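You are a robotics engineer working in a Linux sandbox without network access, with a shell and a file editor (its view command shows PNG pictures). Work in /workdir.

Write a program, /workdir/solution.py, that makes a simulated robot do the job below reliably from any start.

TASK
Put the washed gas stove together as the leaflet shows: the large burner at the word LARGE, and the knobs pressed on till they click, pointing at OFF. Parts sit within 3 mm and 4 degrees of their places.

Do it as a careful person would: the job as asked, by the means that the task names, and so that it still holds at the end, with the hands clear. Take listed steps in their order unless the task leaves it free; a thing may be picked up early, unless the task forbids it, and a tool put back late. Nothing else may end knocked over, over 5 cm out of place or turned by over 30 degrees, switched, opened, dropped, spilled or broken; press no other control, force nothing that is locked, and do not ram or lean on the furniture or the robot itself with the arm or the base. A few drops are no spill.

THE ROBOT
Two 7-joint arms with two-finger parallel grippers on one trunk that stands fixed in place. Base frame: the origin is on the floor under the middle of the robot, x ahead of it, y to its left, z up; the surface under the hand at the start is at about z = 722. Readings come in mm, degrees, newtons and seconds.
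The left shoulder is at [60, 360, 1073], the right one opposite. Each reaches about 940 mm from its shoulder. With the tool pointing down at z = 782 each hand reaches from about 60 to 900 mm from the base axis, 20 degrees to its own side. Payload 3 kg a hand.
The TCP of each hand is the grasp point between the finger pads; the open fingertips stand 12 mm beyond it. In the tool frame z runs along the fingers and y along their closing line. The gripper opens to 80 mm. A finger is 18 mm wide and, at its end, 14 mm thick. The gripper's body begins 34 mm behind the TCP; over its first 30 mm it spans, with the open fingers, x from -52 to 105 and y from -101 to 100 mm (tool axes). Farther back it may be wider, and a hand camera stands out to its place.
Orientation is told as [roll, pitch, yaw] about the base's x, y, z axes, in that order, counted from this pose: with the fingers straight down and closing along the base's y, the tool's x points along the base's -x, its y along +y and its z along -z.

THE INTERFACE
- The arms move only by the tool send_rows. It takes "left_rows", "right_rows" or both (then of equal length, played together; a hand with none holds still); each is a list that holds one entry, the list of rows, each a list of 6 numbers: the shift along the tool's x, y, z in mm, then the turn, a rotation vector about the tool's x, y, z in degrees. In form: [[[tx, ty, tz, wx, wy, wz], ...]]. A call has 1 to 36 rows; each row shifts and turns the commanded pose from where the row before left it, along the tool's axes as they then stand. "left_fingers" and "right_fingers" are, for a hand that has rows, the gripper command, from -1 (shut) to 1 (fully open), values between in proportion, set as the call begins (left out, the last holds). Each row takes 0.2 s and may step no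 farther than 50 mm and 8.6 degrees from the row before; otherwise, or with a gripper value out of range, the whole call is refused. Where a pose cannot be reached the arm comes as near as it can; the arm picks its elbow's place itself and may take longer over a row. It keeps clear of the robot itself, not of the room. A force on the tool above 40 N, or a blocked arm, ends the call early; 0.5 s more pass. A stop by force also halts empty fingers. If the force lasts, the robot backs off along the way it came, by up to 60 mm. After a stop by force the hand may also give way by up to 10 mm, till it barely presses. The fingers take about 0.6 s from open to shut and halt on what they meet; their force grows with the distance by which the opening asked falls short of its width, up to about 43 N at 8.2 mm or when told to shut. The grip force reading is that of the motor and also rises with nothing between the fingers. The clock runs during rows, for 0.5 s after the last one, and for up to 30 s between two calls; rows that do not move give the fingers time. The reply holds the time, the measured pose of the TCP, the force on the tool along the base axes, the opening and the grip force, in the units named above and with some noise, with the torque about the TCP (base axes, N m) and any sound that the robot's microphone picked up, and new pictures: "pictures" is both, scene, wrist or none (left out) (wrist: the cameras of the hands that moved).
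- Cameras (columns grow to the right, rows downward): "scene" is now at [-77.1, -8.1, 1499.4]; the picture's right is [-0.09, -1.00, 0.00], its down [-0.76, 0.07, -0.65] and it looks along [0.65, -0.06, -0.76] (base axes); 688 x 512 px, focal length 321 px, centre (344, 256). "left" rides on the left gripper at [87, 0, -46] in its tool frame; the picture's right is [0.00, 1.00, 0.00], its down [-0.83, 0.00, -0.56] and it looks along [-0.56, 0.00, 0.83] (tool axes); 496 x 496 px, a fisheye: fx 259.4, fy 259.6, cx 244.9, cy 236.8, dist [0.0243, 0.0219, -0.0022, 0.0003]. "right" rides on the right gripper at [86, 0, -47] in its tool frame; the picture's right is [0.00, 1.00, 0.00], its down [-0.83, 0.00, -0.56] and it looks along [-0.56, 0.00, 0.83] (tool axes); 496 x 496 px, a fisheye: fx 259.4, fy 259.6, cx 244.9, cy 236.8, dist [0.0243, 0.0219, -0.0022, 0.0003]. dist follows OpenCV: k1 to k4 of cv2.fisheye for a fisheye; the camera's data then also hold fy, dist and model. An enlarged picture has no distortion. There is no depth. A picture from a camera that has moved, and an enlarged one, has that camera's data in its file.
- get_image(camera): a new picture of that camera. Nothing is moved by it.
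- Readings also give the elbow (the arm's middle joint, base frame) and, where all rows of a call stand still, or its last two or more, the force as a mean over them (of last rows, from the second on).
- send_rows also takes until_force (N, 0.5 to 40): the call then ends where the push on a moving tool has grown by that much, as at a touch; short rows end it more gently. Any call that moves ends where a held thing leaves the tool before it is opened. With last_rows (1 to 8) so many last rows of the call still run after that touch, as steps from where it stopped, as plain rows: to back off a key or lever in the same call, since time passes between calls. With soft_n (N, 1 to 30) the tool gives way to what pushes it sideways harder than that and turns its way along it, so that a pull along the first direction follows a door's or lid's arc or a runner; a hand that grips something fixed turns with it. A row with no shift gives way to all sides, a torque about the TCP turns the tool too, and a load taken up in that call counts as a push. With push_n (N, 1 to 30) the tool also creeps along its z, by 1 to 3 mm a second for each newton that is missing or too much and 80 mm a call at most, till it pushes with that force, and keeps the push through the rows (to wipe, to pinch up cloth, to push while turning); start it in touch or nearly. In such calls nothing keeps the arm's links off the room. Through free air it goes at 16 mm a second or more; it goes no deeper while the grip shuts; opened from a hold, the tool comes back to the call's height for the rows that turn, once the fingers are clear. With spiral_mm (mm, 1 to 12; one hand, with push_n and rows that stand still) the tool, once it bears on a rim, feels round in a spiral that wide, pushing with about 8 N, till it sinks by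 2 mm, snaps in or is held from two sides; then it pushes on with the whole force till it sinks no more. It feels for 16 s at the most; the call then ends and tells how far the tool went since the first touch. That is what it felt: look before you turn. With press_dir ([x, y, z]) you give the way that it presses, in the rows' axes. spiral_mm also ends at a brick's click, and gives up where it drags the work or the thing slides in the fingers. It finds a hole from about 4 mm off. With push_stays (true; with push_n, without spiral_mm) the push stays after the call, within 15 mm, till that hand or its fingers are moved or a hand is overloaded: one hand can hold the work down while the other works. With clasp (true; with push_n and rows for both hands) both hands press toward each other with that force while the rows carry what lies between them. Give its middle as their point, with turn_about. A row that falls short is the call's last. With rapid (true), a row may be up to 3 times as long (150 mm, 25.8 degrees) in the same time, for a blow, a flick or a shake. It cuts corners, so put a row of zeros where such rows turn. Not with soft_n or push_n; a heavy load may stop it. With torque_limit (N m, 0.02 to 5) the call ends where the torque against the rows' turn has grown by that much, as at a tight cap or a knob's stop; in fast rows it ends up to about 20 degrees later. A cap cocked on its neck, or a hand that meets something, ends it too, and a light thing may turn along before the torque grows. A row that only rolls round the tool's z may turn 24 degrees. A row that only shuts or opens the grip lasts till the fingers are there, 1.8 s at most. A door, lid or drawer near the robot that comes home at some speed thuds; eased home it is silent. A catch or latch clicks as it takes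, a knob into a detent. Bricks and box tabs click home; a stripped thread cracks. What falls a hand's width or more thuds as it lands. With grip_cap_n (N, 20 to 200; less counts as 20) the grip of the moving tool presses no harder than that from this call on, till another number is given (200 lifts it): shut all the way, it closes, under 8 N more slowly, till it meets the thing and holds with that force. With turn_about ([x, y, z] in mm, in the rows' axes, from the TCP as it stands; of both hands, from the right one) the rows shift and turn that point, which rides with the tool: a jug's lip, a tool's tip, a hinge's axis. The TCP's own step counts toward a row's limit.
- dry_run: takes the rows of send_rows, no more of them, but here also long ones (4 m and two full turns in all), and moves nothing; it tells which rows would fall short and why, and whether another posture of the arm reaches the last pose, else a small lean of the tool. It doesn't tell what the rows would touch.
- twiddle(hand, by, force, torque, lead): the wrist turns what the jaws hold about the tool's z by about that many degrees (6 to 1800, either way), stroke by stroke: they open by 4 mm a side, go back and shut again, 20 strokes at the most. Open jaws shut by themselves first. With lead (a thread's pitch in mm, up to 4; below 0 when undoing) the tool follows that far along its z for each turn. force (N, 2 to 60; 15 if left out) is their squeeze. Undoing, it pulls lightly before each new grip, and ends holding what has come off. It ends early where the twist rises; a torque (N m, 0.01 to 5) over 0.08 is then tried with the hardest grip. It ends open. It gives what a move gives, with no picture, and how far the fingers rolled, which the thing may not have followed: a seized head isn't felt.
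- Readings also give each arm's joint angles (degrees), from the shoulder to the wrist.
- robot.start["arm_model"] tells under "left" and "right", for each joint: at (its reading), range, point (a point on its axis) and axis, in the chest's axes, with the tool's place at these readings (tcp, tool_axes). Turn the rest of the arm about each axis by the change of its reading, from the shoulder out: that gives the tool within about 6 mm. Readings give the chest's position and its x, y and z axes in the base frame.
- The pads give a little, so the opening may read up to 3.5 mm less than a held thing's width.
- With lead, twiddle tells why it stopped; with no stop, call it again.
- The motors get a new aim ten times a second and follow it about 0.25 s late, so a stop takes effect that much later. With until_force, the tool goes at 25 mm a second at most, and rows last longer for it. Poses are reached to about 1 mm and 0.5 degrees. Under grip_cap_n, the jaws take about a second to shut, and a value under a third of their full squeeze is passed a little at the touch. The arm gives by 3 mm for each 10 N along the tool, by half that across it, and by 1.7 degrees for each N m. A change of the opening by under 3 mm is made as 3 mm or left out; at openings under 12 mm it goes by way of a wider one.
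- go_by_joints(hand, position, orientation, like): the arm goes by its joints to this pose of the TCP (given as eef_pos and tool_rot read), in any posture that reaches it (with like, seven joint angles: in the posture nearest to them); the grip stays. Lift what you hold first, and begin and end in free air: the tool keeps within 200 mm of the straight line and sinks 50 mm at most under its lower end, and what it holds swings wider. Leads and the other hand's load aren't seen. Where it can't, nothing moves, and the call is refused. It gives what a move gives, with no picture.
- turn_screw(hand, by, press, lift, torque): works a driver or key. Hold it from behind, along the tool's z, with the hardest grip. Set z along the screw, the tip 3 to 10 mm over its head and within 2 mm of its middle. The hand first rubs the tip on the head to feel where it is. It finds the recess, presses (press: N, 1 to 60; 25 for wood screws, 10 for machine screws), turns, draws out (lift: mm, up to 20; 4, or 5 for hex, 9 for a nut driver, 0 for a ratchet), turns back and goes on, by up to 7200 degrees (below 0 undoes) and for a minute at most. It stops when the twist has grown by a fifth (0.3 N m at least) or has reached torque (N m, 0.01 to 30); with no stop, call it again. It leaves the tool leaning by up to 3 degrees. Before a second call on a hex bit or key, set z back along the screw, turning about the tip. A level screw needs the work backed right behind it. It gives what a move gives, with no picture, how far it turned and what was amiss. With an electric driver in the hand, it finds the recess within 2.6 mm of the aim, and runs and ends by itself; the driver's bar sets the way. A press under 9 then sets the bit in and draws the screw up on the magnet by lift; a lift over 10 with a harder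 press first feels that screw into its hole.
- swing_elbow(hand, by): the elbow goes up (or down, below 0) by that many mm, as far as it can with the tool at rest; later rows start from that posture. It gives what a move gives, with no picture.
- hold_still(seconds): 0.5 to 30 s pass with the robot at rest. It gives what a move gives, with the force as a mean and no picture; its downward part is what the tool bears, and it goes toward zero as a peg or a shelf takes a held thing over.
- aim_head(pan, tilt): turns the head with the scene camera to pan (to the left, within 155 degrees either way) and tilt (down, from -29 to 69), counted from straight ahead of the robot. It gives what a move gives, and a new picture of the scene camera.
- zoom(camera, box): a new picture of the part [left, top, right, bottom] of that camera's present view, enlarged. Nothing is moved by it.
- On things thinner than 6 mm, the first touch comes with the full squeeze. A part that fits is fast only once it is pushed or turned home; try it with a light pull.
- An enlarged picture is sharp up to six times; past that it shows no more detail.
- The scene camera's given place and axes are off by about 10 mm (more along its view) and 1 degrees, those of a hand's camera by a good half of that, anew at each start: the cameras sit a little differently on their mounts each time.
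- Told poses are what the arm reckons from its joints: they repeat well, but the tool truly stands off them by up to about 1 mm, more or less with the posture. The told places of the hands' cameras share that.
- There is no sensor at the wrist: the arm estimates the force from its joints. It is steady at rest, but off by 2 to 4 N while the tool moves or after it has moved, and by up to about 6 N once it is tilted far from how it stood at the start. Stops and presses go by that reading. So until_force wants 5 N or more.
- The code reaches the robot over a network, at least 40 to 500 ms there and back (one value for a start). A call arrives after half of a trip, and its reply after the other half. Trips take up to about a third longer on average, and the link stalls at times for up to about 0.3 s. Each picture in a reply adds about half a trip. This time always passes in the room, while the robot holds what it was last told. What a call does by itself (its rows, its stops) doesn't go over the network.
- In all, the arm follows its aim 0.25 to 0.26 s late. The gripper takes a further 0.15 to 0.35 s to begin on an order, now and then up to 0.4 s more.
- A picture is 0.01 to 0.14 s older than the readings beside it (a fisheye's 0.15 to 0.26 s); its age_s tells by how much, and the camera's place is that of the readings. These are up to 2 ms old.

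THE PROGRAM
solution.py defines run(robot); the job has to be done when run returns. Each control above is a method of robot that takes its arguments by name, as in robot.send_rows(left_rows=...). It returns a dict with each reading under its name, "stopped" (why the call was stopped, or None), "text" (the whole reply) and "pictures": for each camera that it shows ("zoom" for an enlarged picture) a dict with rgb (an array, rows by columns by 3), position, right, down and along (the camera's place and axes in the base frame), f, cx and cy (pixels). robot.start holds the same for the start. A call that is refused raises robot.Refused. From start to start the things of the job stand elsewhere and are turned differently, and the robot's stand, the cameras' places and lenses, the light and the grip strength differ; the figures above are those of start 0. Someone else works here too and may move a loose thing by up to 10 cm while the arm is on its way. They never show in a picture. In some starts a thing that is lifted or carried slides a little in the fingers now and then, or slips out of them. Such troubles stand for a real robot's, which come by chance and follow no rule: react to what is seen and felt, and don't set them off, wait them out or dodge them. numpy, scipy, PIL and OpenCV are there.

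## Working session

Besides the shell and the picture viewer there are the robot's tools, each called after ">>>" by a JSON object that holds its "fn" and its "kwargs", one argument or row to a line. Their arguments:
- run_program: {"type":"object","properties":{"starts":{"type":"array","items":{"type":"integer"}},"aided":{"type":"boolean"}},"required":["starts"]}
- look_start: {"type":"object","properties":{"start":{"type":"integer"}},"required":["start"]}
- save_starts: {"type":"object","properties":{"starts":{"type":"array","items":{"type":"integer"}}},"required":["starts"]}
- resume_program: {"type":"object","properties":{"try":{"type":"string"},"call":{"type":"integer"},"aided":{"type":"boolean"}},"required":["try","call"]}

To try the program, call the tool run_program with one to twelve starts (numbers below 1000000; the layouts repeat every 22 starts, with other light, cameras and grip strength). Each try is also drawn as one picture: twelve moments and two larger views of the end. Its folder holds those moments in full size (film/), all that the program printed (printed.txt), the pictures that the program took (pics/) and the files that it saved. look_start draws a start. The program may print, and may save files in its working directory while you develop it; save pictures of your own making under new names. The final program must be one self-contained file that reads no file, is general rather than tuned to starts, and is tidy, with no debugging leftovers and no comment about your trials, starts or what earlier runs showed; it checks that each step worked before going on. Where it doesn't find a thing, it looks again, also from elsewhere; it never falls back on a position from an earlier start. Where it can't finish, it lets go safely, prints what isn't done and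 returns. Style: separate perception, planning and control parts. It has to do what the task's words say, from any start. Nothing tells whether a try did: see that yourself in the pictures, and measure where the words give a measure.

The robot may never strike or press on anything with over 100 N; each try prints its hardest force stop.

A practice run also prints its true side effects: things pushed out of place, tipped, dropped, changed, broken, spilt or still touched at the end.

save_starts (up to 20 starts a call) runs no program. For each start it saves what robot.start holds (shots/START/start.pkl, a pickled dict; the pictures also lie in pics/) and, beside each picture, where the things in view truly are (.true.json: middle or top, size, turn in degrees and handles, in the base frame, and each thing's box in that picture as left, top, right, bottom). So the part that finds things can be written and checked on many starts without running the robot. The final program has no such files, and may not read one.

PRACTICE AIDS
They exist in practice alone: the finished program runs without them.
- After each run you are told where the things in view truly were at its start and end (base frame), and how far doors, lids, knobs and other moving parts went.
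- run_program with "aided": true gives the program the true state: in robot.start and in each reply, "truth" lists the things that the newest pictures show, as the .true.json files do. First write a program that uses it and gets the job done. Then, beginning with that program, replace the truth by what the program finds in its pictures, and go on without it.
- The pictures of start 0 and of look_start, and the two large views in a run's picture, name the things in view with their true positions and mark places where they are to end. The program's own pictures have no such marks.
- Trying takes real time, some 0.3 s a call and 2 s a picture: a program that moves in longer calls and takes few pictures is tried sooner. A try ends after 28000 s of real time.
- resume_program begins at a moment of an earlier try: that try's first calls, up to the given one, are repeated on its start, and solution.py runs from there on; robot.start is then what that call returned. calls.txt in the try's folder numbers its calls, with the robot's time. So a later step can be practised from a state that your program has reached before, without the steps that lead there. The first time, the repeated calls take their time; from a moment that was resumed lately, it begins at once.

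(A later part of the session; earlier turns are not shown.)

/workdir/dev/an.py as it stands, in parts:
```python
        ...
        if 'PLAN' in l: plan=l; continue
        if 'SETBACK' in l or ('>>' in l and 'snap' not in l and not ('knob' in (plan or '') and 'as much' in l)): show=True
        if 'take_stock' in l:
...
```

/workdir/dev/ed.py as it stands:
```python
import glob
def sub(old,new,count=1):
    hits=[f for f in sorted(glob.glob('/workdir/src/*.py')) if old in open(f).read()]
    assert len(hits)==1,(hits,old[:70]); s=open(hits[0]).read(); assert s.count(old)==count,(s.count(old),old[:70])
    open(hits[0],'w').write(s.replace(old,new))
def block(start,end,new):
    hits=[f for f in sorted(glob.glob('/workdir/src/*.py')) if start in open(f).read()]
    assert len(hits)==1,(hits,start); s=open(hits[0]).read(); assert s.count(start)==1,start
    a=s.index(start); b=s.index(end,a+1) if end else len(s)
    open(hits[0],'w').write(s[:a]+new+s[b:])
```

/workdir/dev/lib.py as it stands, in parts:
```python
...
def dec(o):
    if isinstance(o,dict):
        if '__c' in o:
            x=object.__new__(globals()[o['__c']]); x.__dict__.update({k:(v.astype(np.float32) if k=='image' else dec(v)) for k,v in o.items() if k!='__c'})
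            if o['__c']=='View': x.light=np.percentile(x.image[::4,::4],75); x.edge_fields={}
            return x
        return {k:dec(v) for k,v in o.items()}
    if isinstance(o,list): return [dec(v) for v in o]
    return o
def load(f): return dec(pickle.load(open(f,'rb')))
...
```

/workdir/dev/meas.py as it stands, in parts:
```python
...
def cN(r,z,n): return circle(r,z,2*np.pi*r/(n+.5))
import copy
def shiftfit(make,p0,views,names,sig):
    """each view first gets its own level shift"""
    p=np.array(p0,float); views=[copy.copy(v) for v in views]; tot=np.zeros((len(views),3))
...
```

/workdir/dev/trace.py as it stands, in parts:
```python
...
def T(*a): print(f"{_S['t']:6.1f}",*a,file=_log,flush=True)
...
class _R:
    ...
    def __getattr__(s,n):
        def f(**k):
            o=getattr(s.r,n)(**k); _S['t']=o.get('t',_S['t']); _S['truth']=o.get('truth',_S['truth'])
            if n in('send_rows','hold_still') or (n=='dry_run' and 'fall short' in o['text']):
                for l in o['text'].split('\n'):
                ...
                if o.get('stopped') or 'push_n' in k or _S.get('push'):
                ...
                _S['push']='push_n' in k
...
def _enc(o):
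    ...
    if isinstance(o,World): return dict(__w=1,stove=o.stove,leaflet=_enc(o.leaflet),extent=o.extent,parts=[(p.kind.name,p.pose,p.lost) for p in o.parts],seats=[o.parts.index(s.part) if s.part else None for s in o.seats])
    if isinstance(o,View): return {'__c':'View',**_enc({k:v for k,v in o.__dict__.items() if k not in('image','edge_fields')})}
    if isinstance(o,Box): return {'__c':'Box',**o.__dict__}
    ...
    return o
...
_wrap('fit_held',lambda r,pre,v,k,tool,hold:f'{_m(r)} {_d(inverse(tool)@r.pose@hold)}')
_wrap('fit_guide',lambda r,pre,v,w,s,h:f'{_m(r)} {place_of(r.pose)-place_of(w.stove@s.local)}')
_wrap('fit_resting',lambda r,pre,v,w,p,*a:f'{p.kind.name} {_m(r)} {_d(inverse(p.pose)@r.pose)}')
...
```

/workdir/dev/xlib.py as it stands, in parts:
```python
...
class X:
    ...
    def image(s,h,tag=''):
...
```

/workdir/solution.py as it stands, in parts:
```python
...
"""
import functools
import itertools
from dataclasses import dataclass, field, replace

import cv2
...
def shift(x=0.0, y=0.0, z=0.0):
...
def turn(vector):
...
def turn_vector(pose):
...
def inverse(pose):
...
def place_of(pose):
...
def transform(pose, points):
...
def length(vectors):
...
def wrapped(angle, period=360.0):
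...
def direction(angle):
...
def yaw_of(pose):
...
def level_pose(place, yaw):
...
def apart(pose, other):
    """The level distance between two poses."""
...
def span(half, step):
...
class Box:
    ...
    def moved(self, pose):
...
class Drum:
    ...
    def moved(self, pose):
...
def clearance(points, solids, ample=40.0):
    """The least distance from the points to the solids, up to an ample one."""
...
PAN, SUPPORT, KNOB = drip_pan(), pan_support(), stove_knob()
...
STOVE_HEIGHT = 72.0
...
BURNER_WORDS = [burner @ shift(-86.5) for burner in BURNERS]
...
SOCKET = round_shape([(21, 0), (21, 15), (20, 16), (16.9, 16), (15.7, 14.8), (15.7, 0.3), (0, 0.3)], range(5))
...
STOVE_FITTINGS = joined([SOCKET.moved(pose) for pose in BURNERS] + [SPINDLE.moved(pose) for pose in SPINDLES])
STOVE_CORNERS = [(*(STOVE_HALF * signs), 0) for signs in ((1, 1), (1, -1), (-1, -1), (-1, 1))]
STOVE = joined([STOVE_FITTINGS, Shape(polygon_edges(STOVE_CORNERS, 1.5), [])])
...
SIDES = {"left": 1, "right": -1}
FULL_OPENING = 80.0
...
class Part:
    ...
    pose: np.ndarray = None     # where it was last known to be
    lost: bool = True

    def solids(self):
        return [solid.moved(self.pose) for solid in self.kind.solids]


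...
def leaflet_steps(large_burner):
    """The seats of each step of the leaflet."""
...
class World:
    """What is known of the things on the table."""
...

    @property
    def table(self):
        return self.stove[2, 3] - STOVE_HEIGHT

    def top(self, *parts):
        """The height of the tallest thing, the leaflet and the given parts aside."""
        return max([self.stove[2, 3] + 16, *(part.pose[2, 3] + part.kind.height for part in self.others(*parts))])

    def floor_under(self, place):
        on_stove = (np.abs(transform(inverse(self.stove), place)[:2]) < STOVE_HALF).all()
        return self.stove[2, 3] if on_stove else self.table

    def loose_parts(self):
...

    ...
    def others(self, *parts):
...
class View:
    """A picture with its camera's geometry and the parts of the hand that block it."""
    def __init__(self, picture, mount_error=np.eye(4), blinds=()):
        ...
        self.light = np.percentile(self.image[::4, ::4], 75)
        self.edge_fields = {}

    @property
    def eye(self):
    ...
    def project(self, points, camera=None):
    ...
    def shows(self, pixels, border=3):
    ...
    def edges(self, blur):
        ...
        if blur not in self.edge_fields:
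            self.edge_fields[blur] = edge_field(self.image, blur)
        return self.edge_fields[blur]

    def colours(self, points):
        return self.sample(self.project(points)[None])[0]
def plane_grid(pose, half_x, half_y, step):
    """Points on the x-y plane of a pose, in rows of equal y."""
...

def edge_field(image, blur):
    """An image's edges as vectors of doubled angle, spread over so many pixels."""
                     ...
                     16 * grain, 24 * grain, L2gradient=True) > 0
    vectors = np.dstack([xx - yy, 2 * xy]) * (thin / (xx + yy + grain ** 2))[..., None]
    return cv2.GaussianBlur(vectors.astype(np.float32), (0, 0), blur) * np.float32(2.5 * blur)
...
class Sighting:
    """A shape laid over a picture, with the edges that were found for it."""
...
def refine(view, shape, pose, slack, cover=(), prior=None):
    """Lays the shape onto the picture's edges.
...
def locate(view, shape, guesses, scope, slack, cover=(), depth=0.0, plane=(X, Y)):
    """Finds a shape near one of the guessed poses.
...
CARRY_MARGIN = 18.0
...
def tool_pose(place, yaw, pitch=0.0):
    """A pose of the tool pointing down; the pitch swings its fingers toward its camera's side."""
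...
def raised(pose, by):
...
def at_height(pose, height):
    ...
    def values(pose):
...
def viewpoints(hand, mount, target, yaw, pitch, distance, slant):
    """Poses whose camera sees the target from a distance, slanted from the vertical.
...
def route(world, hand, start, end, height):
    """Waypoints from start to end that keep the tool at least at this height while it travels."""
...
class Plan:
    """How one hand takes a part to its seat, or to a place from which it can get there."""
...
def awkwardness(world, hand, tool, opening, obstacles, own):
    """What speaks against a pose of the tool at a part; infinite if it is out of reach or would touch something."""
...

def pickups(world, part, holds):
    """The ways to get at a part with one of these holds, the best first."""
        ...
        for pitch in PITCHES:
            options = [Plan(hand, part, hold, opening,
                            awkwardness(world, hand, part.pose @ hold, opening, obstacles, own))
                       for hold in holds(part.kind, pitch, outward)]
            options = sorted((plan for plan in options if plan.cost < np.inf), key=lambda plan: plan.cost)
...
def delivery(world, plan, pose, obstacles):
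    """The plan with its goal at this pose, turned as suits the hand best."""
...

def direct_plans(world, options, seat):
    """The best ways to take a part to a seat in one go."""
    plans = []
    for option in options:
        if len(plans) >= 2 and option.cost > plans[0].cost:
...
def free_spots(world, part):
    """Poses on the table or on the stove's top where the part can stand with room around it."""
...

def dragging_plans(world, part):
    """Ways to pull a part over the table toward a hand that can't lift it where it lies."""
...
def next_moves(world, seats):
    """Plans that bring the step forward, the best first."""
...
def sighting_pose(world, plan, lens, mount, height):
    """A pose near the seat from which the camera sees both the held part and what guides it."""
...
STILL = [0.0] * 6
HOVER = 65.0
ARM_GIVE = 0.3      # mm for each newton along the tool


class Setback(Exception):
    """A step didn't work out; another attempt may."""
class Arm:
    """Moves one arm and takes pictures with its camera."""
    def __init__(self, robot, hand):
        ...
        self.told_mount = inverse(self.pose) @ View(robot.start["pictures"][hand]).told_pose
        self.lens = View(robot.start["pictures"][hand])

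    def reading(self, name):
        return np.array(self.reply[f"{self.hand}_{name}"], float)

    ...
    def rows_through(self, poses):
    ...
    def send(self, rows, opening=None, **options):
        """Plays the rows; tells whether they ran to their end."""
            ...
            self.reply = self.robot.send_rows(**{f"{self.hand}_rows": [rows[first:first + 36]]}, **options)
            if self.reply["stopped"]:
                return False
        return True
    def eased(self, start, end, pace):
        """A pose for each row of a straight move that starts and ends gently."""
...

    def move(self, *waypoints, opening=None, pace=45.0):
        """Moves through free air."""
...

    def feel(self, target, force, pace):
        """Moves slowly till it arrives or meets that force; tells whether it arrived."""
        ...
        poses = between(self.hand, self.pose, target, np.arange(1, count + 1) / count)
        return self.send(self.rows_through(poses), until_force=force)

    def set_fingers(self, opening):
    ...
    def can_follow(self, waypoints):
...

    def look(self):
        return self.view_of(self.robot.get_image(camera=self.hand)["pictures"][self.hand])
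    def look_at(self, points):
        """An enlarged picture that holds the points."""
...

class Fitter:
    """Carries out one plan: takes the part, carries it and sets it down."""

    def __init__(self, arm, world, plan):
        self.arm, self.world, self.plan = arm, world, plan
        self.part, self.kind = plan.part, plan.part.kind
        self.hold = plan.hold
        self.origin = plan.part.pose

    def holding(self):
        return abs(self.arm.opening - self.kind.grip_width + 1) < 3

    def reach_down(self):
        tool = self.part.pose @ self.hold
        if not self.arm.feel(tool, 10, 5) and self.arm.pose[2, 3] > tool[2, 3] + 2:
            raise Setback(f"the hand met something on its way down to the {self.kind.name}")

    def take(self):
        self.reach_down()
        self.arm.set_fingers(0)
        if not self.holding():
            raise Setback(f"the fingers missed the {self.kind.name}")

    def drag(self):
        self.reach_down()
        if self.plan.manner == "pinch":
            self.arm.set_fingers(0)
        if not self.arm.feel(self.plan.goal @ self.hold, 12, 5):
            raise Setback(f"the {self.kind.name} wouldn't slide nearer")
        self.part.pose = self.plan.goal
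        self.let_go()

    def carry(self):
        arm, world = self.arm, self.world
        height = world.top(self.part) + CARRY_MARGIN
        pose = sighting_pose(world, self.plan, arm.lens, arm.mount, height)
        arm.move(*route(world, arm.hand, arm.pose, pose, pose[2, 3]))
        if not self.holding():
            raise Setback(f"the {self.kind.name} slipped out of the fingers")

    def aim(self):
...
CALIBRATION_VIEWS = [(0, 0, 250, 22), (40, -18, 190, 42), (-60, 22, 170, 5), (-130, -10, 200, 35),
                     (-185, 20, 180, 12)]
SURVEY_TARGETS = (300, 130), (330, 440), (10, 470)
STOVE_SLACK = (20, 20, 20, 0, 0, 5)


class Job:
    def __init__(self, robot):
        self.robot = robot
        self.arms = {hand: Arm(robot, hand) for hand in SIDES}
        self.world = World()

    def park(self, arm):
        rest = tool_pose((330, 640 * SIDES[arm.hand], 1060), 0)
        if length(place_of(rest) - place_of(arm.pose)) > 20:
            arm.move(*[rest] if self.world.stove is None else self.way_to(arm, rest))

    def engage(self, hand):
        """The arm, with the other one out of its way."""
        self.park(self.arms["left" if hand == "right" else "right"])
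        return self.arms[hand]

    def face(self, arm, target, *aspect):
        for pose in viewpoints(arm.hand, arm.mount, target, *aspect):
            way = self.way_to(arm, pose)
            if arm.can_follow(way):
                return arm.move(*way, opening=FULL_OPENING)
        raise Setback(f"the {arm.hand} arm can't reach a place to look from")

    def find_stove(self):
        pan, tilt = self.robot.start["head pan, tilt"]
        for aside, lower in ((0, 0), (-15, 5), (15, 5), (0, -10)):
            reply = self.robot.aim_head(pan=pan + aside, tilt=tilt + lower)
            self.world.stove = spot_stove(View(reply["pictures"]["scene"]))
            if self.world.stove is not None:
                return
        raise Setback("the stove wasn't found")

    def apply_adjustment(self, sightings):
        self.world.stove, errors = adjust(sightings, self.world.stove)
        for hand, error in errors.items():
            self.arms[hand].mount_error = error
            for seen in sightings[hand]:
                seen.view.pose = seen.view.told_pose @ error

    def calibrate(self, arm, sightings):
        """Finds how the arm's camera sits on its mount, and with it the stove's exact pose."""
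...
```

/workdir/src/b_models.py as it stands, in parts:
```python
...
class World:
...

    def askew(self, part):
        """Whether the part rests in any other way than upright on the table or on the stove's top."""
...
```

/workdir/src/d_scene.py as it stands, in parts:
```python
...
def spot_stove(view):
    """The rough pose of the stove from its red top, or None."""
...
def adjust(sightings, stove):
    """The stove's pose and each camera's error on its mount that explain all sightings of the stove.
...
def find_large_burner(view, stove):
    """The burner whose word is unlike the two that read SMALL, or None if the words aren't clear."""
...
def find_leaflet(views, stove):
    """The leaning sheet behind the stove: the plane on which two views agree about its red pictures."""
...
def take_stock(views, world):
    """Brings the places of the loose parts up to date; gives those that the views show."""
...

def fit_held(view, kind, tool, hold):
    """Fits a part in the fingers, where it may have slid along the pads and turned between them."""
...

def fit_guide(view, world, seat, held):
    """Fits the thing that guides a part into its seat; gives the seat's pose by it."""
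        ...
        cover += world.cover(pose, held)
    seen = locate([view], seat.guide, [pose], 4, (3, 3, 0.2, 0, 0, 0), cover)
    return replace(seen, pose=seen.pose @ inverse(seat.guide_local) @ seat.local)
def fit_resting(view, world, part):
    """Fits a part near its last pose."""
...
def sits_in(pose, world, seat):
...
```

```bash
cd /workdir/dev && cat > p2.py <<'EOF'
from ed import *
# ---- search for fallen parts
sub('import functools\n','import copy\nimport functools\n')
sub('import itertools\nfrom','import itertools\nfrom collections import Counter\nfrom')
sub('''        self.edge_fields = {}

''','''        self.ignored, self.edge_fields = False, {}

''')
sub('edge_field(self.image, blur)','edge_field(self.image, blur, self.ignored)')
sub('''    def colours(self, points):''','''    def ignoring(self, shape):
        """The same view, blind to the edges of that shape."""
        mask = np.zeros(self.image.shape[:2], np.uint8)
        dashes = self.project(shape.points[:, None] + np.array([[-3], [3]]) * shape.tangents[:, None])
        cv2.polylines(mask, np.rint(dashes[self.shows(dashes).all(1)]).astype(np.int32), False, 1, 2)
        view = copy.copy(self)
        view.ignored, view.edge_fields = mask > 0, {}
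        return view

    def colours(self, points):''')
sub('def edge_field(image, blur):','def edge_field(image, blur, ignored=False):')
sub('''    vectors = np.dstack(''','''    thin &= np.logical_not(ignored)
    vectors = np.dstack(''')
sub('''def fit_held(view''','''def attitudes(kind, step):
    """Turns of a part that are spread evenly over all that it can take."""
    for tilt in np.arange(0, 181, step):
        for way in np.linspace(0, 360, max(1, round(360 * np.sin(np.radians(tilt)) / step)), endpoint=False):
            for yaw in np.linspace(0, kind.symmetry, 4 if kind.symmetry else 1, endpoint=False):
                yield turn(tilt * direction(way)) @ turn(Z * yaw)


def search(views, world, part):
    """Seeks a part that may lie in any way; gives the sighting that suits all views best."""
    return Sighting(part.pose)


def fit_held(view''')

# ---- planning: remember misses
sub('''    lost: bool = True

''','''    lost: bool = True
    clicked: bool = False
    misses: list = field(default_factory=list)      # poses of the tool in which taking it has failed

''')
sub('''            options = [Plan(hand, part, hold, opening,
                            awkwardness(world, hand, part.pose @ hold, opening, obstacles, own))
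''','''            options = [Plan(hand, part, hold, opening, distrust(part, hold)
                            + awkwardness(world, hand, part.pose @ hold, opening, obstacles, own))
''')
sub('''def pickups(''','''def distrust(part, hold):
    """What speaks against a hold that is much like one that has failed."""
    gaps = [inverse(part.pose @ hold) @ miss for miss in part.misses]
    return 60 * sum(length(place_of(gap)) < 12 and length(turn_vector(gap)) < 25 for gap in gaps)


def pickups(''')
sub('''def direct_plans(world, options, seat):
    """The best ways to take a part to a seat in one go."""
    plans = []
''','''def blocked(world, seat, part):
    """Whether another loose part lies in the way down to the seat."""
    way = np.vstack([transform(raised(world.stove @ seat.local, by), seat.kind.skin) for by in range(0, 60, 10)])
    loose = [solid for other in world.loose_parts() if other is not part and not other.lost for solid in other.solids()]
    return clearance(way, loose) < 3


def direct_plans(world, options, seat):
    """The best ways to take a part to a seat in one go."""
    if not options or blocked(world, seat, options[0].part):
        return []
    plans = []
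''')

# ---- arm
sub('''ARM_GIVE = 0.3      # mm for each newton along the tool
''','''ARM_GIVE = 0.3      # mm for each newton along the tool
REST_JOINTS = [-46, -27, 0, 148, 0, 58, -46]
''')
sub('''        self.lens = View(robot.start["pictures"][hand])
''','''        self.lens = View(robot.start["pictures"][hand])
        self.rest = tool_pose((330, 640 * SIDES[hand], 1060), 0)
        self.clicks = 0
''')
sub('''    @property
    def mount(self):''','''    @property
    def push(self):
        return self.reading("wrist_force")[2]

    @property
    def wound_up(self):
        """Whether the first and third joints have turned far against each other."""
        return abs(self.reading("joint angles")[2]) > 45

    @property
    def mount(self):''')
sub('''            if self.reply["stopped"]:
''','''            self.clicks += any(sound in self.reply["text"] for sound in ("snap", "click"))
            if self.reply["stopped"]:
''')
block('''    def move(self, *waypoints''','''    def feel(''','''    def is_at(self, pose, within):
        miss = inverse(pose) @ self.pose
        return length(place_of(miss)) < within and length(turn_vector(miss)) < within

    def move(self, *waypoints, opening=None, pace=45.0):
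        """Moves through free air, and makes up for it if the move ends off its aim."""
        legs = zip([self.pose, *waypoints], waypoints)
        for within in (1.5, 5):
            poses = [pose for start, end in legs for pose in self.eased(start, end, pace)]
            if not self.send(self.rows_through(poses) + [STILL], opening):
                raise Setback(f"the {self.hand} arm was stopped ({self.reply['stopped']})")
            if self.is_at(waypoints[-1], within):
                return
            legs = [(self.pose, waypoints[-1])]
        raise Setback(f"the {self.hand} arm fell short of its aim")

    def unwind(self):
        """Goes to rest by the joints, into the posture that leaves them the most room."""
        self.reply = self.robot.go_by_joints(hand=self.hand, position=place_of(self.rest).tolist(),
                                             orientation=[0, 0, 0], like=REST_JOINTS)

    def press(self, force, unloaded, **options):
        """Presses straight down, then eases off till the force reads as it did without a load."""
        down = -self.pose[2, :3]
        self.send([STILL] * 10, push_n=force, press_dir=down.tolist(), **options)
        for _ in range(6):
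            if self.push - unloaded < 3:
                break
            self.send([[*(-down * ARM_GIVE * (self.push - unloaded)).tolist(), 0, 0, 0], STILL, STILL])

''')
sub('''        return self.send(self.rows_through(poses), until_force=force)
''','''        return self.send(self.rows_through(poses), until_force=force)
''')

block('class Fitter:',None,'''class Fitter:
    """Carries out one plan: takes the part, carries it and sets it down."""

    def __init__(self, arm, world, plan):
        self.arm, self.world, self.plan = arm, world, plan
        self.part, self.kind = plan.part, plan.part.kind
        self.hold = plan.hold

    def run(self):
        """Leaves the hand empty and raised, also after a setback."""
        grip = self.part.pose @ self.hold
        try:
            self.reach_down()
            if self.plan.manner == "carry":
                self.take()
                self.carry()
                self.set_down()
            else:
                self.drag()
        except Setback:
            self.part.misses.append(grip)
            self.part.lost = True
            if self.holding():
                self.put_aside()
            raise
        finally:
            self.let_go()

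    def holding(self):
        return self.plan.manner == "carry" and abs(self.arm.opening - self.kind.grip_width + 1) < 3

    def reach_down(self):
        arm, part, tool = self.arm, self.part, self.part.pose @ self.hold
        if not arm.feel(tool, 10, 5) and arm.pose[2, 3] > tool[2, 3] + 2:
            raise Setback(f"the hand met something on its way down to the {self.kind.name}")
        seen = fit_resting(arm.look(), self.world, part)
        if seen.merit < 0.8 or apart(seen.pose, part.pose) > 5:
            raise Setback(f"the {self.kind.name} is no longer where it was seen")

    def take(self):
        self.arm.set_fingers(0)
        if not self.holding():
            raise Setback(f"the fingers missed the {self.kind.name}")
        self.part.clicked = False

    def drag(self):
        if self.plan.manner == "pinch":
            self.arm.set_fingers(0)
        if not self.arm.feel(self.plan.goal @ self.hold, 12, 5):
            raise Setback(f"the {self.kind.name} wouldn't slide nearer")
        self.part.pose = self.plan.goal

    def carry(self):
        arm, world = self.arm, self.world
        height = world.top(self.part) + CARRY_MARGIN
        pose = sighting_pose(world, self.plan, arm.lens, arm.mount, height)
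        try:
            arm.move(*route(world, arm.hand, arm.pose, pose, pose[2, 3]))
        finally:
            self.part.pose = world.grounded(arm.pose @ inverse(self.hold))
        if not self.holding():
            raise Setback(f"the {self.kind.name} slipped out of the fingers")

    def aim(self):
        """Sees how the part sits in the fingers, and gives the pose that it is to take."""
        view, seat = self.arm.look(), self.plan.seat
        held = fit_held(view, self.kind, self.arm.pose, self.hold)
        if held.merit < 0.7:
            raise Setback(f"the {self.kind.name} can't be made out in the fingers")
        self.hold = inverse(held.pose) @ self.arm.pose
        if seat is None:
            return self.plan.goal
        guide = fit_guide(view, self.world, seat, self.part, held.pose)
        if guide.merit < 0.7:
            raise Setback(f"the place for the {self.kind.name} at the {seat.name} isn't clear")
        return level_pose(place_of(guide.pose), yaw_of(self.plan.goal))

    def lower(self, goal):
        """Lowers the part, feeling round for its place if it catches on a rim; tells whether it got there."""
        arm, tool, engagement = self.arm, goal @ self.hold, self.kind.engagement

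        def excess():
            return arm.pose[2, 3] - tool[2, 3]

        arm.move(at_height(tool, arm.pose[2, 3]), raised(tool, engagement + 8), pace=20)
        self.part.pose, unloaded, clicks = goal, arm.push, arm.clicks
        arm.feel(raised(tool, 0.5), 8, 3)
        if self.plan.seat is None or not self.holding():
            return excess() < 2.5
        if max(engagement - 6, 2.5) < excess() < engagement + 3:
            arm.press(10, unloaded, spiral_mm=4)
        if self.kind is not KNOB:
            return excess() < 2.5
        for force in (14, 22, 30):
            if arm.clicks == clicks and excess() < 8:
                arm.press(force, unloaded)
        self.part.clicked = arm.clicks > clicks
        return self.part.clicked

    def set_down(self):
        sighting = self.arm.pose
        for _ in range(3):
            if self.lower(self.aim()):
                return
            self.arm.move(at_height(self.arm.pose, sighting[2, 3]), sighting, pace=20)
        raise Setback(f"the {self.kind.name} wouldn't go into its place")

    def put_aside(self):
        """Stands the part on the nearest free spot, by feel."""
        arm = self.arm
        plan = refuge(self.world, replace(self.plan, hold=self.hold, seat=None))
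        if plan:
            self.plan = plan
            self.carry()
        arm.feel(self.world.grounded(arm.pose @ inverse(self.hold)) @ self.hold, 8, 5)

    def let_go(self):
        self.arm.set_fingers(self.plan.opening)
        self.arm.move(raised(self.arm.pose, HOVER), pace=25)


''')
sub('''def dragging_plans(''','''def refuge(world, plan):
    """The plan with its goal at the nearest spot where the part can be left, or None."""
    obstacles = world.obstacles(plan.part)
    spots = sorted(free_spots(world, plan.part), key=lambda spot: apart(spot, plan.part.pose))
    plans = (delivery(world, plan, spot, obstacles) for spot in spots)
    return next((plan for plan in plans if plan.cost < np.inf), None)


def dragging_plans(''')
sub('''    def askew(self, part):''','''    def grounded(self, pose):
        """The upright pose on the table or the stove's top under this one."""
        return level_pose((*pose[:2, 3], self.floor_under(place_of(pose))), yaw_of(pose))

    def askew(self, part):''')
block('def fit_guide(','    seen = locate([view], seat.guide','''def fit_guide(view, world, seat, part, held):
    """Fits the thing that guides a part into its seat, past that part at its held pose; gives the seat's pose."""
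    pose = world.stove @ seat.guide_local
    cover = part.kind.shape.moved(held).solids
    if seat.guide is SOCKET or seat.kind is SUPPORT:
        cover += world.cover(pose, part)
''')

block('class Job:',None,'''class Job:
    def __init__(self, robot):
        self.robot = robot
        self.arms = {hand: Arm(robot, hand) for hand in SIDES}
        self.world = World()
        self.steps = []
        self.attempts = Counter()

    # Getting about

    def way_to(self, arm, pose, start=None):
        start = arm.pose if start is None else start
        return [pose] if self.world.stove is None else route(self.world, arm.hand, start, pose, self.world.top() + 45)

    def park(self, arm):
        if not arm.is_at(arm.rest, 10):
            way = self.way_to(arm, arm.rest)
            arm.move(*way if arm.can_follow(way) else [at_height(arm.pose, arm.rest[2, 3])])
        if arm.wound_up or not arm.is_at(arm.rest, 10):
            arm.unwind()

    def engage(self, hand):
        """The arm in a sound posture, with the other one out of its way."""
        for arm in self.arms.values():
            if arm.hand != hand or arm.wound_up:
                self.park(arm)
        return self.arms[hand]

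    def nearest_arm(self, place):
        return self.engage("left" if place[1] > 0 else "right")

    def face(self, arm, target, *aspect):
        for pose in viewpoints(arm.hand, arm.mount, target, *aspect):
            way = self.way_to(arm, pose)
            if arm.can_follow(way):
                return arm.move(*way, opening=FULL_OPENING)
        raise Setback(f"the {arm.hand} arm can't reach a place to look from")

    def overlook(self, arm, target):
        self.face(arm, target, yaw_of(self.world.stove), 10, 360, 15)
        return arm.look()

    def survey(self, arm):
        return [self.overlook(arm, transform(self.world.stove, (x, y * SIDES[arm.hand], -STOVE_HEIGHT)))
                for x, y in SURVEY_TARGETS]

    # Getting to know the table

    def find_stove(self):
        pan, tilt = self.robot.start["head pan, tilt"]
        for aside, lower in ((0, 0), (-15, 5), (15, 5), (0, -10)):
            reply = self.robot.aim_head(pan=pan + aside, tilt=tilt + lower)
            self.world.stove = spot_stove(View(reply["pictures"]["scene"]))
            if self.world.stove is not None:
                return
        raise Setback("the stove wasn't found")

    def apply_adjustment(self, sightings):
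        self.world.stove, errors = adjust(sightings, self.world.stove)
        for hand, error in errors.items():
            self.arms[hand].mount_error = error

    def calibrate(self, arm, sightings):
        """Finds how the arm's camera sits on its mount, and with it the stove's exact pose.

        Gives a view of the words on the stove.
        """
        world, side = self.world, SIDES[arm.hand]
        middle = transform(world.stove, (-40, 0, 0))
        self.face(arm, middle, yaw_of(world.stove), 5, 330, 20)
        if not sightings:
            guesses = [world.stove @ turn(Z * yaw) for yaw in span(6, 1.5)]
            seen = locate([arm.look()], STOVE, guesses, 70, STOVE_SLACK, depth=30)
            if seen.agreement < 0.25:
                raise Setback("the stove isn't where the head saw it")
            world.stove = seen.pose
        words = arm.look_at(np.vstack([plane_grid(world.stove @ word, 20, 40, 20)[::4].reshape(-1, 3)
                                       for word in BURNER_WORDS]))
        own = sightings.setdefault(arm.hand, {})
        for yaw, pitch, distance, slant in CALIBRATION_VIEWS:
            panel = world.stove @ shift(-95)
            self.face(arm, place_of(panel), side * yaw, pitch, distance, slant)
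            view = arm.look_at(transform(panel, [(x, y, 0) for x in (-30, 15) for y in (-80, 80)]))
            seen = locate([view], STOVE_FITTINGS.moved(shift(95)), [panel], 20, STOVE_SLACK, depth=20)
            if seen.agreement > 0.45:
                own[view] = refine([view], STOVE_FITTINGS, seen.pose @ shift(95), STOVE_SLACK)
                self.apply_adjustment(sightings)
        if len(own) < 3:
            raise Setback(f"the {arm.hand} camera couldn't be calibrated")
        return arm.corrected(words)

    def calibrate_from_afar(self, arm, sightings):
        """Surveys the arm's side of the table, and adds what those views show of the stove to the calibration."""
        views = self.survey(arm)
        for _ in range(2):
            for view in map(arm.corrected, views):
                seen = refine([view], STOVE_FITTINGS, self.world.stove, (5, 5, 2, 0.3, 0.3, 1))
                if seen.agreement > 0.4:
                    sightings[arm.hand][view] = seen
            self.apply_adjustment(sightings)
        return views

    def prepare(self):
        world, sightings, surveys, large = self.world, {}, {}, None
        for arm in self.arms.values():
            self.park(arm)
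        self.find_stove()
        for hand in SIDES:
            arm = self.engage(hand)
            words = self.calibrate(arm, sightings)
            large = find_large_burner(words, world.stove) if large is None else large
            surveys[arm] = self.calibrate_from_afar(arm, sightings)
        if large is None:
            raise Setback("the word LARGE wasn't found")
        surveys = [[arm.corrected(view) for view in views] for arm, views in surveys.items()]
        self.steps = leaflet_steps(large)
        world.seats = sum(self.steps, [])
        world.parts = [Part(seat.kind) for seat in world.seats]
        world.leaflet = find_leaflet([views[0] for views in surveys], world.stove)
        take_stock(sum(surveys, []), world)
        corners = [transform(part.pose, part.kind.skin) for part in world.others()]
        corners = np.vstack([*corners, transform(world.stove, STOVE_CORNERS)])
        world.extent = cv2.convexHull(corners[:, :2].astype(np.float32))

    # Finding what has moved or fallen

    def seek(self, part):
        """Looks for a lost part, first where it last was and then all over the table."""
        if part.pose is not None:
            arm = self.nearest_arm(place_of(part.pose))
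            take_stock([self.overlook(arm, np.r_[part.pose[:2, 3], self.world.table])], self.world)
        for hand in SIDES:
            if part.lost:
                take_stock(self.survey(self.engage(hand)), self.world)

    def verify(self, seat, view):
        """Checks that the seat's part sits in it, from a second place if the view leaves a doubt."""
        part, place = seat.part, place_of(seat.part.pose)
        if not looks_seated(view, self.world, seat):
            arm = self.nearest_arm(place)
            self.face(arm, place, yaw_of(self.world.stove), 0, 230, 25)
            if not looks_seated(arm.look(), self.world, seat):
                print(f"The {part.kind.name} doesn't seem to sit in its place at the {seat.name}.")
                seat.part, part.lost = None, True

    # Putting the parts in place

    def choose(self, seats):
        """The first plan that its arm can follow."""
        for plan in next_moves(self.world, seats):
            arm, grip, goal = self.engage(plan.hand), plan.part.pose @ plan.hold, plan.goal @ plan.hold
            onward = self.way_to(arm, goal, grip) if plan.manner == "carry" else [goal]
            if arm.can_follow(self.way_to(arm, grip) + onward):
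                return plan
        raise Setback("no part of this step is within reach")

    def approach(self, plan):
        """Brings the hand over the part; tells whether the part still lies as planned."""
        arm, part, planned = self.arms[plan.hand], plan.part, plan.part.pose
        arm.move(*self.way_to(arm, raised(planned @ plan.hold, HOVER)), opening=plan.opening)
        if part not in take_stock([arm.look()], self.world):
            part.lost = True
            part.misses.append(planned @ plan.hold)
            return False
        turned = wrapped(yaw_of(part.pose) - yaw_of(planned), part.kind.symmetry) if part.kind.symmetry else 0
        part.pose = level_pose(place_of(part.pose), yaw_of(planned) + turned)
        if apart(part.pose, planned) > 5 or abs(turned) > 6:
            return False
        arm.move(raised(part.pose @ plan.hold, HOVER))
        return True

    def advance(self, seats):
        for part in self.world.loose_parts():
            if part.lost and any(seat.kind is part.kind for seat in seats):
                self.seek(part)
        plan = self.choose(seats)
        arm = self.arms[plan.hand]
        if self.approach(plan):
            Fitter(arm, self.world, plan).run()
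            if plan.seat:
                plan.seat.part = plan.part
                self.verify(plan.seat, arm.look())

    def open_seats(self):
        """The seats to fill next: those of the earliest step that is neither done nor given up."""
        for number, step in enumerate(self.steps):
            seats = [seat for seat in step if seat.part is None and (seat.below is None or seat.below.part)]
            if seats and self.attempts[number] < ATTEMPTS_PER_STEP:
                self.attempts[number] += 1
                return seats
        return []

    def attempt(self, action, *arguments):
        try:
            action(*arguments)
            return True
        except (Setback, self.robot.Refused) as setback:
            print(f"Setback: {setback}.")
            return False

    def report(self):
        undone = [f"the {seat.kind.name} at the {seat.name}" for seat in self.world.seats if seat.part is None]
        if not self.steps:
            print("Not done: the stove couldn't be made out, so no part was put on it.")
        elif undone:
            print(f"Not done: {', '.join(undone)}.")
        else:
            print("The stove is put together.")

    def run(self):
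        if any(self.attempt(self.prepare) for _ in range(3)):
            while seats := self.open_seats():
                self.attempt(self.advance, seats)
        for arm in self.arms.values():
            self.attempt(self.park, arm)
        self.report()


def run(robot):
    Job(robot).run()
''')
sub('''STOVE_SLACK = (20, 20, 20, 0, 0, 5)
''','''STOVE_SLACK = (20, 20, 20, 0, 0, 5)
ATTEMPTS_PER_STEP = 12
''')
sub('''    def look(self):''','''    def corrected(self, view):
        """An earlier view of this camera, placed by the latest calibration."""
        view.pose = view.told_pose @ self.mount_error
        return view

    def look(self):''')
EOF
python3 p2.py && python3 - <<'EOF'
s=open('/workdir/dev/trace.py').read()
s=s.replace("lambda r,pre,v,w,s,h:","lambda r,pre,v,w,s,p,h:")
s=s.replace("if n in('send_rows','hold_still')","if n=='go_by_joints': T('UNWIND',k['hand'],_S['job'].arms[k['hand']].reading('joint angles'),o[k['hand']+'_joint angles'],o['stopped'])\n            if n in('send_rows','hold_still')")
s=s.replace("('image','edge_fields')","('image','edge_fields','ignored')")
open('/workdir/dev/trace.py','w').write(s)
s=open('/workdir/dev/lib.py').read().replace("x.edge_fields={}","x.edge_fields={}; x.ignored=False")
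open('/workdir/dev/lib.py','w').write(s)
s=open('/workdir/dev/an.py').read().replace("if 'SETBACK' in l or","if 'SETBACK' in l or 'UNWIND' in l or 'search' in l or")
open('/workdir/dev/an.py','w').write(s)
EOF
python3 - <<'EOF'
import sys; sys.path.insert(0,'/workdir/dev')
from ed import *
s=open('/workdir/src/d_scene.py').read()
s+='''def looks_seated(view, world, seat):
    seen = fit_resting(view, world, seat.part)
    return seen.merit > 0.95 and sits_in(seen.pose, world, seat)


'''
open('/workdir/src/d_scene.py','w').write(s)
EOF
cd /workdir && rm -rf .git && cat src/*.py dev/trace.py > solution.py && python3 -m pyflakes solution.py; python3 -c "import solution"
```

```text
python3.13: No module named pyflakes
```

>>> {"fn": "run_program", "kwargs": {
  "starts": [13,11,1,4],
  "aided": true
}}

```text
start 13: the program ran to its end; ended at 214 s after 172 calls; force stops 0; side effects: none; picture: runs/017_start13/film.png
truly, at the start (base frame, mm): drip pan middle [333.0, 744.0, 720.0], turned 26.0 degrees; large burner base middle [722.0, 585.0, 729.0], turned -92.0 degrees; large flame ring middle [743.0, 296.0, 721.0], turned -90.0 degrees; large burner cap middle [556.0, 964.0, 721.0], turned -152.0 degrees; pan support middle [333.0, -44.0, 744.0], turned 107.0 degrees; drip pan middle [551.0, 756.0, 720.0], turned -85.0 degrees; small burner base middle [712.0, 476.0, 729.0], turned 179.0 degrees; small flame ring middle [704.0, 127.0, 721.0], turned 159.0 degrees; small burner cap middle [316.0, 928.0, 721.0], turned 148.0 degrees; pan support middle [571.0, -54.0, 744.0], turned 49.0 degrees; drip pan middle [745.0, 792.0, 720.0], turned 176.0 degrees; small burner base middle [730.0, 387.0, 729.0], turned 79.0 degrees; small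 flame ring middle [841.0, 64.0, 721.0], turned -12.0 degrees; small burner cap middle [430.0, 905.0, 721.0], turned -81.0 degrees; pan support middle [789.0, -116.0, 744.0], turned 27.0 degrees; stove knob middle [430.0, -179.0, 727.0], turned 4.0 degrees
truly, at the end (base frame, mm): drip pan middle [333.0, 744.0, 720.0], turned 26.0 degrees; large burner base middle [722.0, 585.0, 729.0], turned -92.0 degrees; large flame ring middle [743.0, 296.0, 721.0], turned -90.0 degrees; large burner cap middle [556.0, 964.0, 721.0], turned -152.0 degrees; pan support middle [333.0, -44.0, 744.0], turned 107.0 degrees; drip pan middle [551.0, 756.0, 720.0], turned -85.0 degrees; small burner base middle [712.0, 476.0, 729.0], turned 179.0 degrees; small flame ring middle [704.0, 127.0, 721.0], turned 159.0 degrees; small burner cap middle [316.0, 928.0, 721.0], turned 148.0 degrees; pan support middle [571.0, -54.0, 744.0], turned 49.0 degrees; drip pan middle [745.0, 792.0, 720.0], turned 176.0 degrees; small burner base middle [730.0, 387.0, 729.0], turned 79.0 degrees; small flame ring middle [841.0, 64.0, 721.0], turned -12.0 degrees; small burner cap middle [430.0, 905.0, 721.0], turned -81.0 degrees; pan support middle [789.0, -116.0, 744.0], turned 27.0 degrees; stove knob middle [430.0, -179.0, 727.0], turned 4.0 degrees
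Setback: the right arm can't reach a place to look from.
Setback: the right arm can't reach a place to look from.
Setback: the right arm can't reach a place to look from.
Not done: the stove couldn't be made out, so no part was put on it.

start 11: the program ran to its end; ended at 910 s after 393 calls; force stops 1, the hardest at 40 N; side effects: none; picture: runs/017_start11/film.png
truly, at the start (base frame, mm): drip pan middle [462.0, 437.0, 718.0], turned 0.0 degrees; large burner base middle [883.0, 313.0, 727.0], turned 119.0 degrees; large flame ring middle [783.0, -40.0, 719.0], turned -166.0 degrees; large burner cap middle [521.0, 657.0, 719.0], turned -87.0 degrees; pan support middle [378.0, -345.0, 742.0], turned -81.0 degrees; drip pan middle [649.0, 393.0, 718.0], turned -96.0 degrees; small burner base middle [797.0, 204.0, 727.0], turned 139.0 degrees; small flame ring middle [794.0, -131.0, 719.0], turned -87.0 degrees; small burner cap middle [694.0, 531.0, 719.0], turned -47.0 degrees; pan support middle [575.0, -362.0, 742.0], turned -87.0 degrees; drip pan middle [850.0, 497.0, 718.0], turned -105.0 degrees; small burner base middle [820.0, 72.0, 727.0], turned -74.0 degrees; small flame ring middle [723.0, -242.0, 719.0], turned -12.0 degrees; small burner cap middle [766.0, 355.0, 719.0], turned -11.0 degrees; pan support middle [841.0, -414.0, 742.0], turned -51.0 degrees; stove knob middle [303.0, -600.0, 725.0], turned -92.0 degrees
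truly, at the end (base frame, mm): drip pan middle [491.0, -158.0, 790.0], turned -47.0 degrees; large burner base middle [533.0, 220.0, 801.0], turned 112.0 degrees; large flame ring middle [533.0, 220.0, 821.0], turned 147.0 degrees; large burner cap middle [534.0, 220.0, 830.0], turned -134.0 degrees; pan support middle [492.0, -157.0, 817.0], turned -96.0 degrees; drip pan middle [597.0, 22.0, 790.0], turned -103.0 degrees; small burner base middle [596.0, 22.0, 801.0], turned -148.0 degrees; small flame ring middle [491.0, -159.0, 821.0], turned 6.0 degrees; small burner cap middle [595.0, 22.0, 830.0], turned -94.0 degrees; pan support middle [534.0, 222.0, 817.0], turned -6.0 degrees; drip pan middle [534.0, 220.0, 790.0], turned -132.0 degrees; small burner base middle [491.0, -158.0, 801.0], turned -101.0 degrees; small flame ring middle [596.0, 21.0, 821.0], turned -78.0 degrees; small burner cap middle [490.0, -159.0, 830.0], turned -37.0 degrees; pan support middle [597.0, 23.0, 817.0], turned -7.0 degrees; stove knob middle [421.0, 42.0, 799.0], turned -97.0 degrees
Setback: the hand met something on its way down to the small flame ring.
The stove is put together.

start 1: the program ran to its end; ended at 953 s after 427 calls; force stops 0; side effects: none; picture: runs/017_start1/film.png
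truly, at the start (base frame, mm): drip pan middle [440.0, 188.0, 734.0], turned -80.0 degrees; large burner base middle [823.0, 145.0, 743.0], turned 104.0 degrees; large flame ring middle [880.0, -170.0, 735.0], turned -75.0 degrees; large burner cap middle [471.0, 360.0, 735.0], turned 169.0 degrees; pan support middle [558.0, -567.0, 758.0], turned -95.0 degrees; drip pan middle [641.0, 227.0, 734.0], turned -75.0 degrees; small burner base middle [807.0, 30.0, 743.0], turned -52.0 degrees; small flame ring middle [871.0, -274.0, 735.0], turned 60.0 degrees; small burner cap middle [538.0, 464.0, 735.0], turned -98.0 degrees; pan support middle [746.0, -535.0, 758.0], turned -76.0 degrees; drip pan middle [865.0, 338.0, 734.0], turned -160.0 degrees; small burner base middle [824.0, -64.0, 743.0], turned -90.0 degrees; small flame ring middle [924.0, -353.0, 735.0], turned -92.0 degrees; small burner cap middle [643.0, 378.0, 735.0], turned -140.0 degrees; pan support middle [952.0, -593.0, 758.0], turned -161.0 degrees; stove knob middle [524.0, -731.0, 741.0], turned -83.0 degrees
truly, at the end (base frame, mm): drip pan middle [621.0, -361.0, 806.0], turned -171.0 degrees; large burner base middle [558.0, 13.0, 817.0], turned 74.0 degrees; large flame ring middle [558.0, 14.0, 837.0], turned -46.0 degrees; large burner cap middle [557.0, 14.0, 846.0], turned 139.0 degrees; pan support middle [558.0, 14.0, 833.0], turned -80.0 degrees; drip pan middle [558.0, 13.0, 806.0], turned -105.0 degrees; small burner base middle [674.0, -161.0, 817.0], turned -82.0 degrees; small flame ring middle [623.0, -362.0, 837.0], turned 49.0 degrees; small burner cap middle [622.0, -362.0, 846.0], turned 153.0 degrees; pan support middle [674.0, -160.0, 833.0], turned -80.0 degrees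; drip pan middle [674.0, -160.0, 806.0], turned 175.0 degrees; small burner base middle [623.0, -362.0, 817.0], turned -100.0 degrees; small flame ring middle [673.0, -160.0, 837.0], turned -82.0 degrees; small burner cap middle [674.0, -159.0, 846.0], turned 7.0 degrees; pan support middle [622.0, -362.0, 833.0], turned -170.0 degrees; stove knob middle [510.0, -254.0, 815.0], turned -80.0 degrees
Setback: the left arm was stopped (stopped in row 4 (left hand): the held thing left the tool; the commanded pose is now the measured one).
The stove is put together.

start 4: the program ran to its end; ended at 1015 s after 414 calls; force stops 0; side effects: none; picture: runs/017_start4/film.png
truly, at the start (base frame, mm): drip pan middle [533.0, 391.0, 722.0], turned -107.0 degrees; large burner base middle [838.0, 171.0, 731.0], turned -101.0 degrees; large flame ring middle [750.0, -192.0, 723.0], turned 180.0 degrees; large burner cap middle [578.0, 597.0, 723.0], turned 80.0 degrees; pan support middle [339.0, -400.0, 746.0], turned 48.0 degrees; drip pan middle [711.0, 335.0, 722.0], turned -108.0 degrees; small burner base middle [818.0, 83.0, 731.0], turned 169.0 degrees; small flame ring middle [680.0, -382.0, 723.0], turned 167.0 degrees; small burner cap middle [864.0, 496.0, 723.0], turned 18.0 degrees; pan support middle [533.0, -411.0, 746.0], turned 74.0 degrees; drip pan middle [936.0, 299.0, 722.0], turned -109.0 degrees; small burner base middle [823.0, -1.0, 731.0], turned -18.0 degrees; small flame ring middle [723.0, -309.0, 723.0], turned -129.0 degrees; small burner cap middle [749.0, 576.0, 723.0], turned 93.0 degrees; pan support middle [754.0, -544.0, 746.0], turned 13.0 degrees; stove knob middle [331.0, -550.0, 729.0], turned -111.0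 degrees
truly, at the end (base frame, mm): drip pan middle [562.0, 173.0, 794.0], turned -120.0 degrees; large burner base middle [561.0, 173.0, 805.0], turned 25.0 degrees; large flame ring middle [562.0, 173.0, 825.0], turned -153.0 degrees; large burner cap middle [563.0, 172.0, 834.0], turned 27.0 degrees; pan support middle [562.0, 173.0, 821.0], turned 77.0 degrees; drip pan middle [477.0, -197.0, 794.0], turned -141.0 degrees; small burner base middle [477.0, -197.0, 805.0], turned 136.0 degrees; small flame ring middle [477.0, -197.0, 825.0], turned 114.0 degrees; small burner cap middle [864.0, 496.0, 723.0], turned 18.0 degrees; pan support middle [478.0, -198.0, 821.0], turned 77.0 degrees; drip pan middle [936.0, 299.0, 722.0], turned -109.0 degrees; small burner base middle [823.0, -1.0, 731.0], turned -18.0 degrees; small flame ring middle [723.0, -309.0, 723.0], turned -129.0 degrees; small burner cap middle [477.0, -196.0, 834.0], turned 20.0 degrees; pan support middle [754.0, -544.0, 746.0], turned 13.0 degrees; stove knob middle [430.0, 9.0, 803.0], turned -103.0 degrees
Setback: the hand met something on its way down to the drip pan.
Setback: the hand met something on its way down to the drip pan.
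Setback: the hand met something on its way down to the drip pan.
Setback: the hand met something on its way down to the drip pan.
Setback: the hand met something on its way down to the drip pan.
Setback: the hand met something on its way down to the drip pan.
Setback: the hand met something on its way down to the drip pan.
Setback: the hand met something on its way down to the drip pan.
Setback: the hand met something on its way down to the drip pan.
Setback: the hand met something on its way down to the drip pan.
Setback: the hand met something on its way down to the large flame ring.
Not done: the drip pan at the middle burner, the small burner base at the middle burner, the small flame ring at the middle burner, the small burner cap at the middle burner, the pan support at the middle burner.
```

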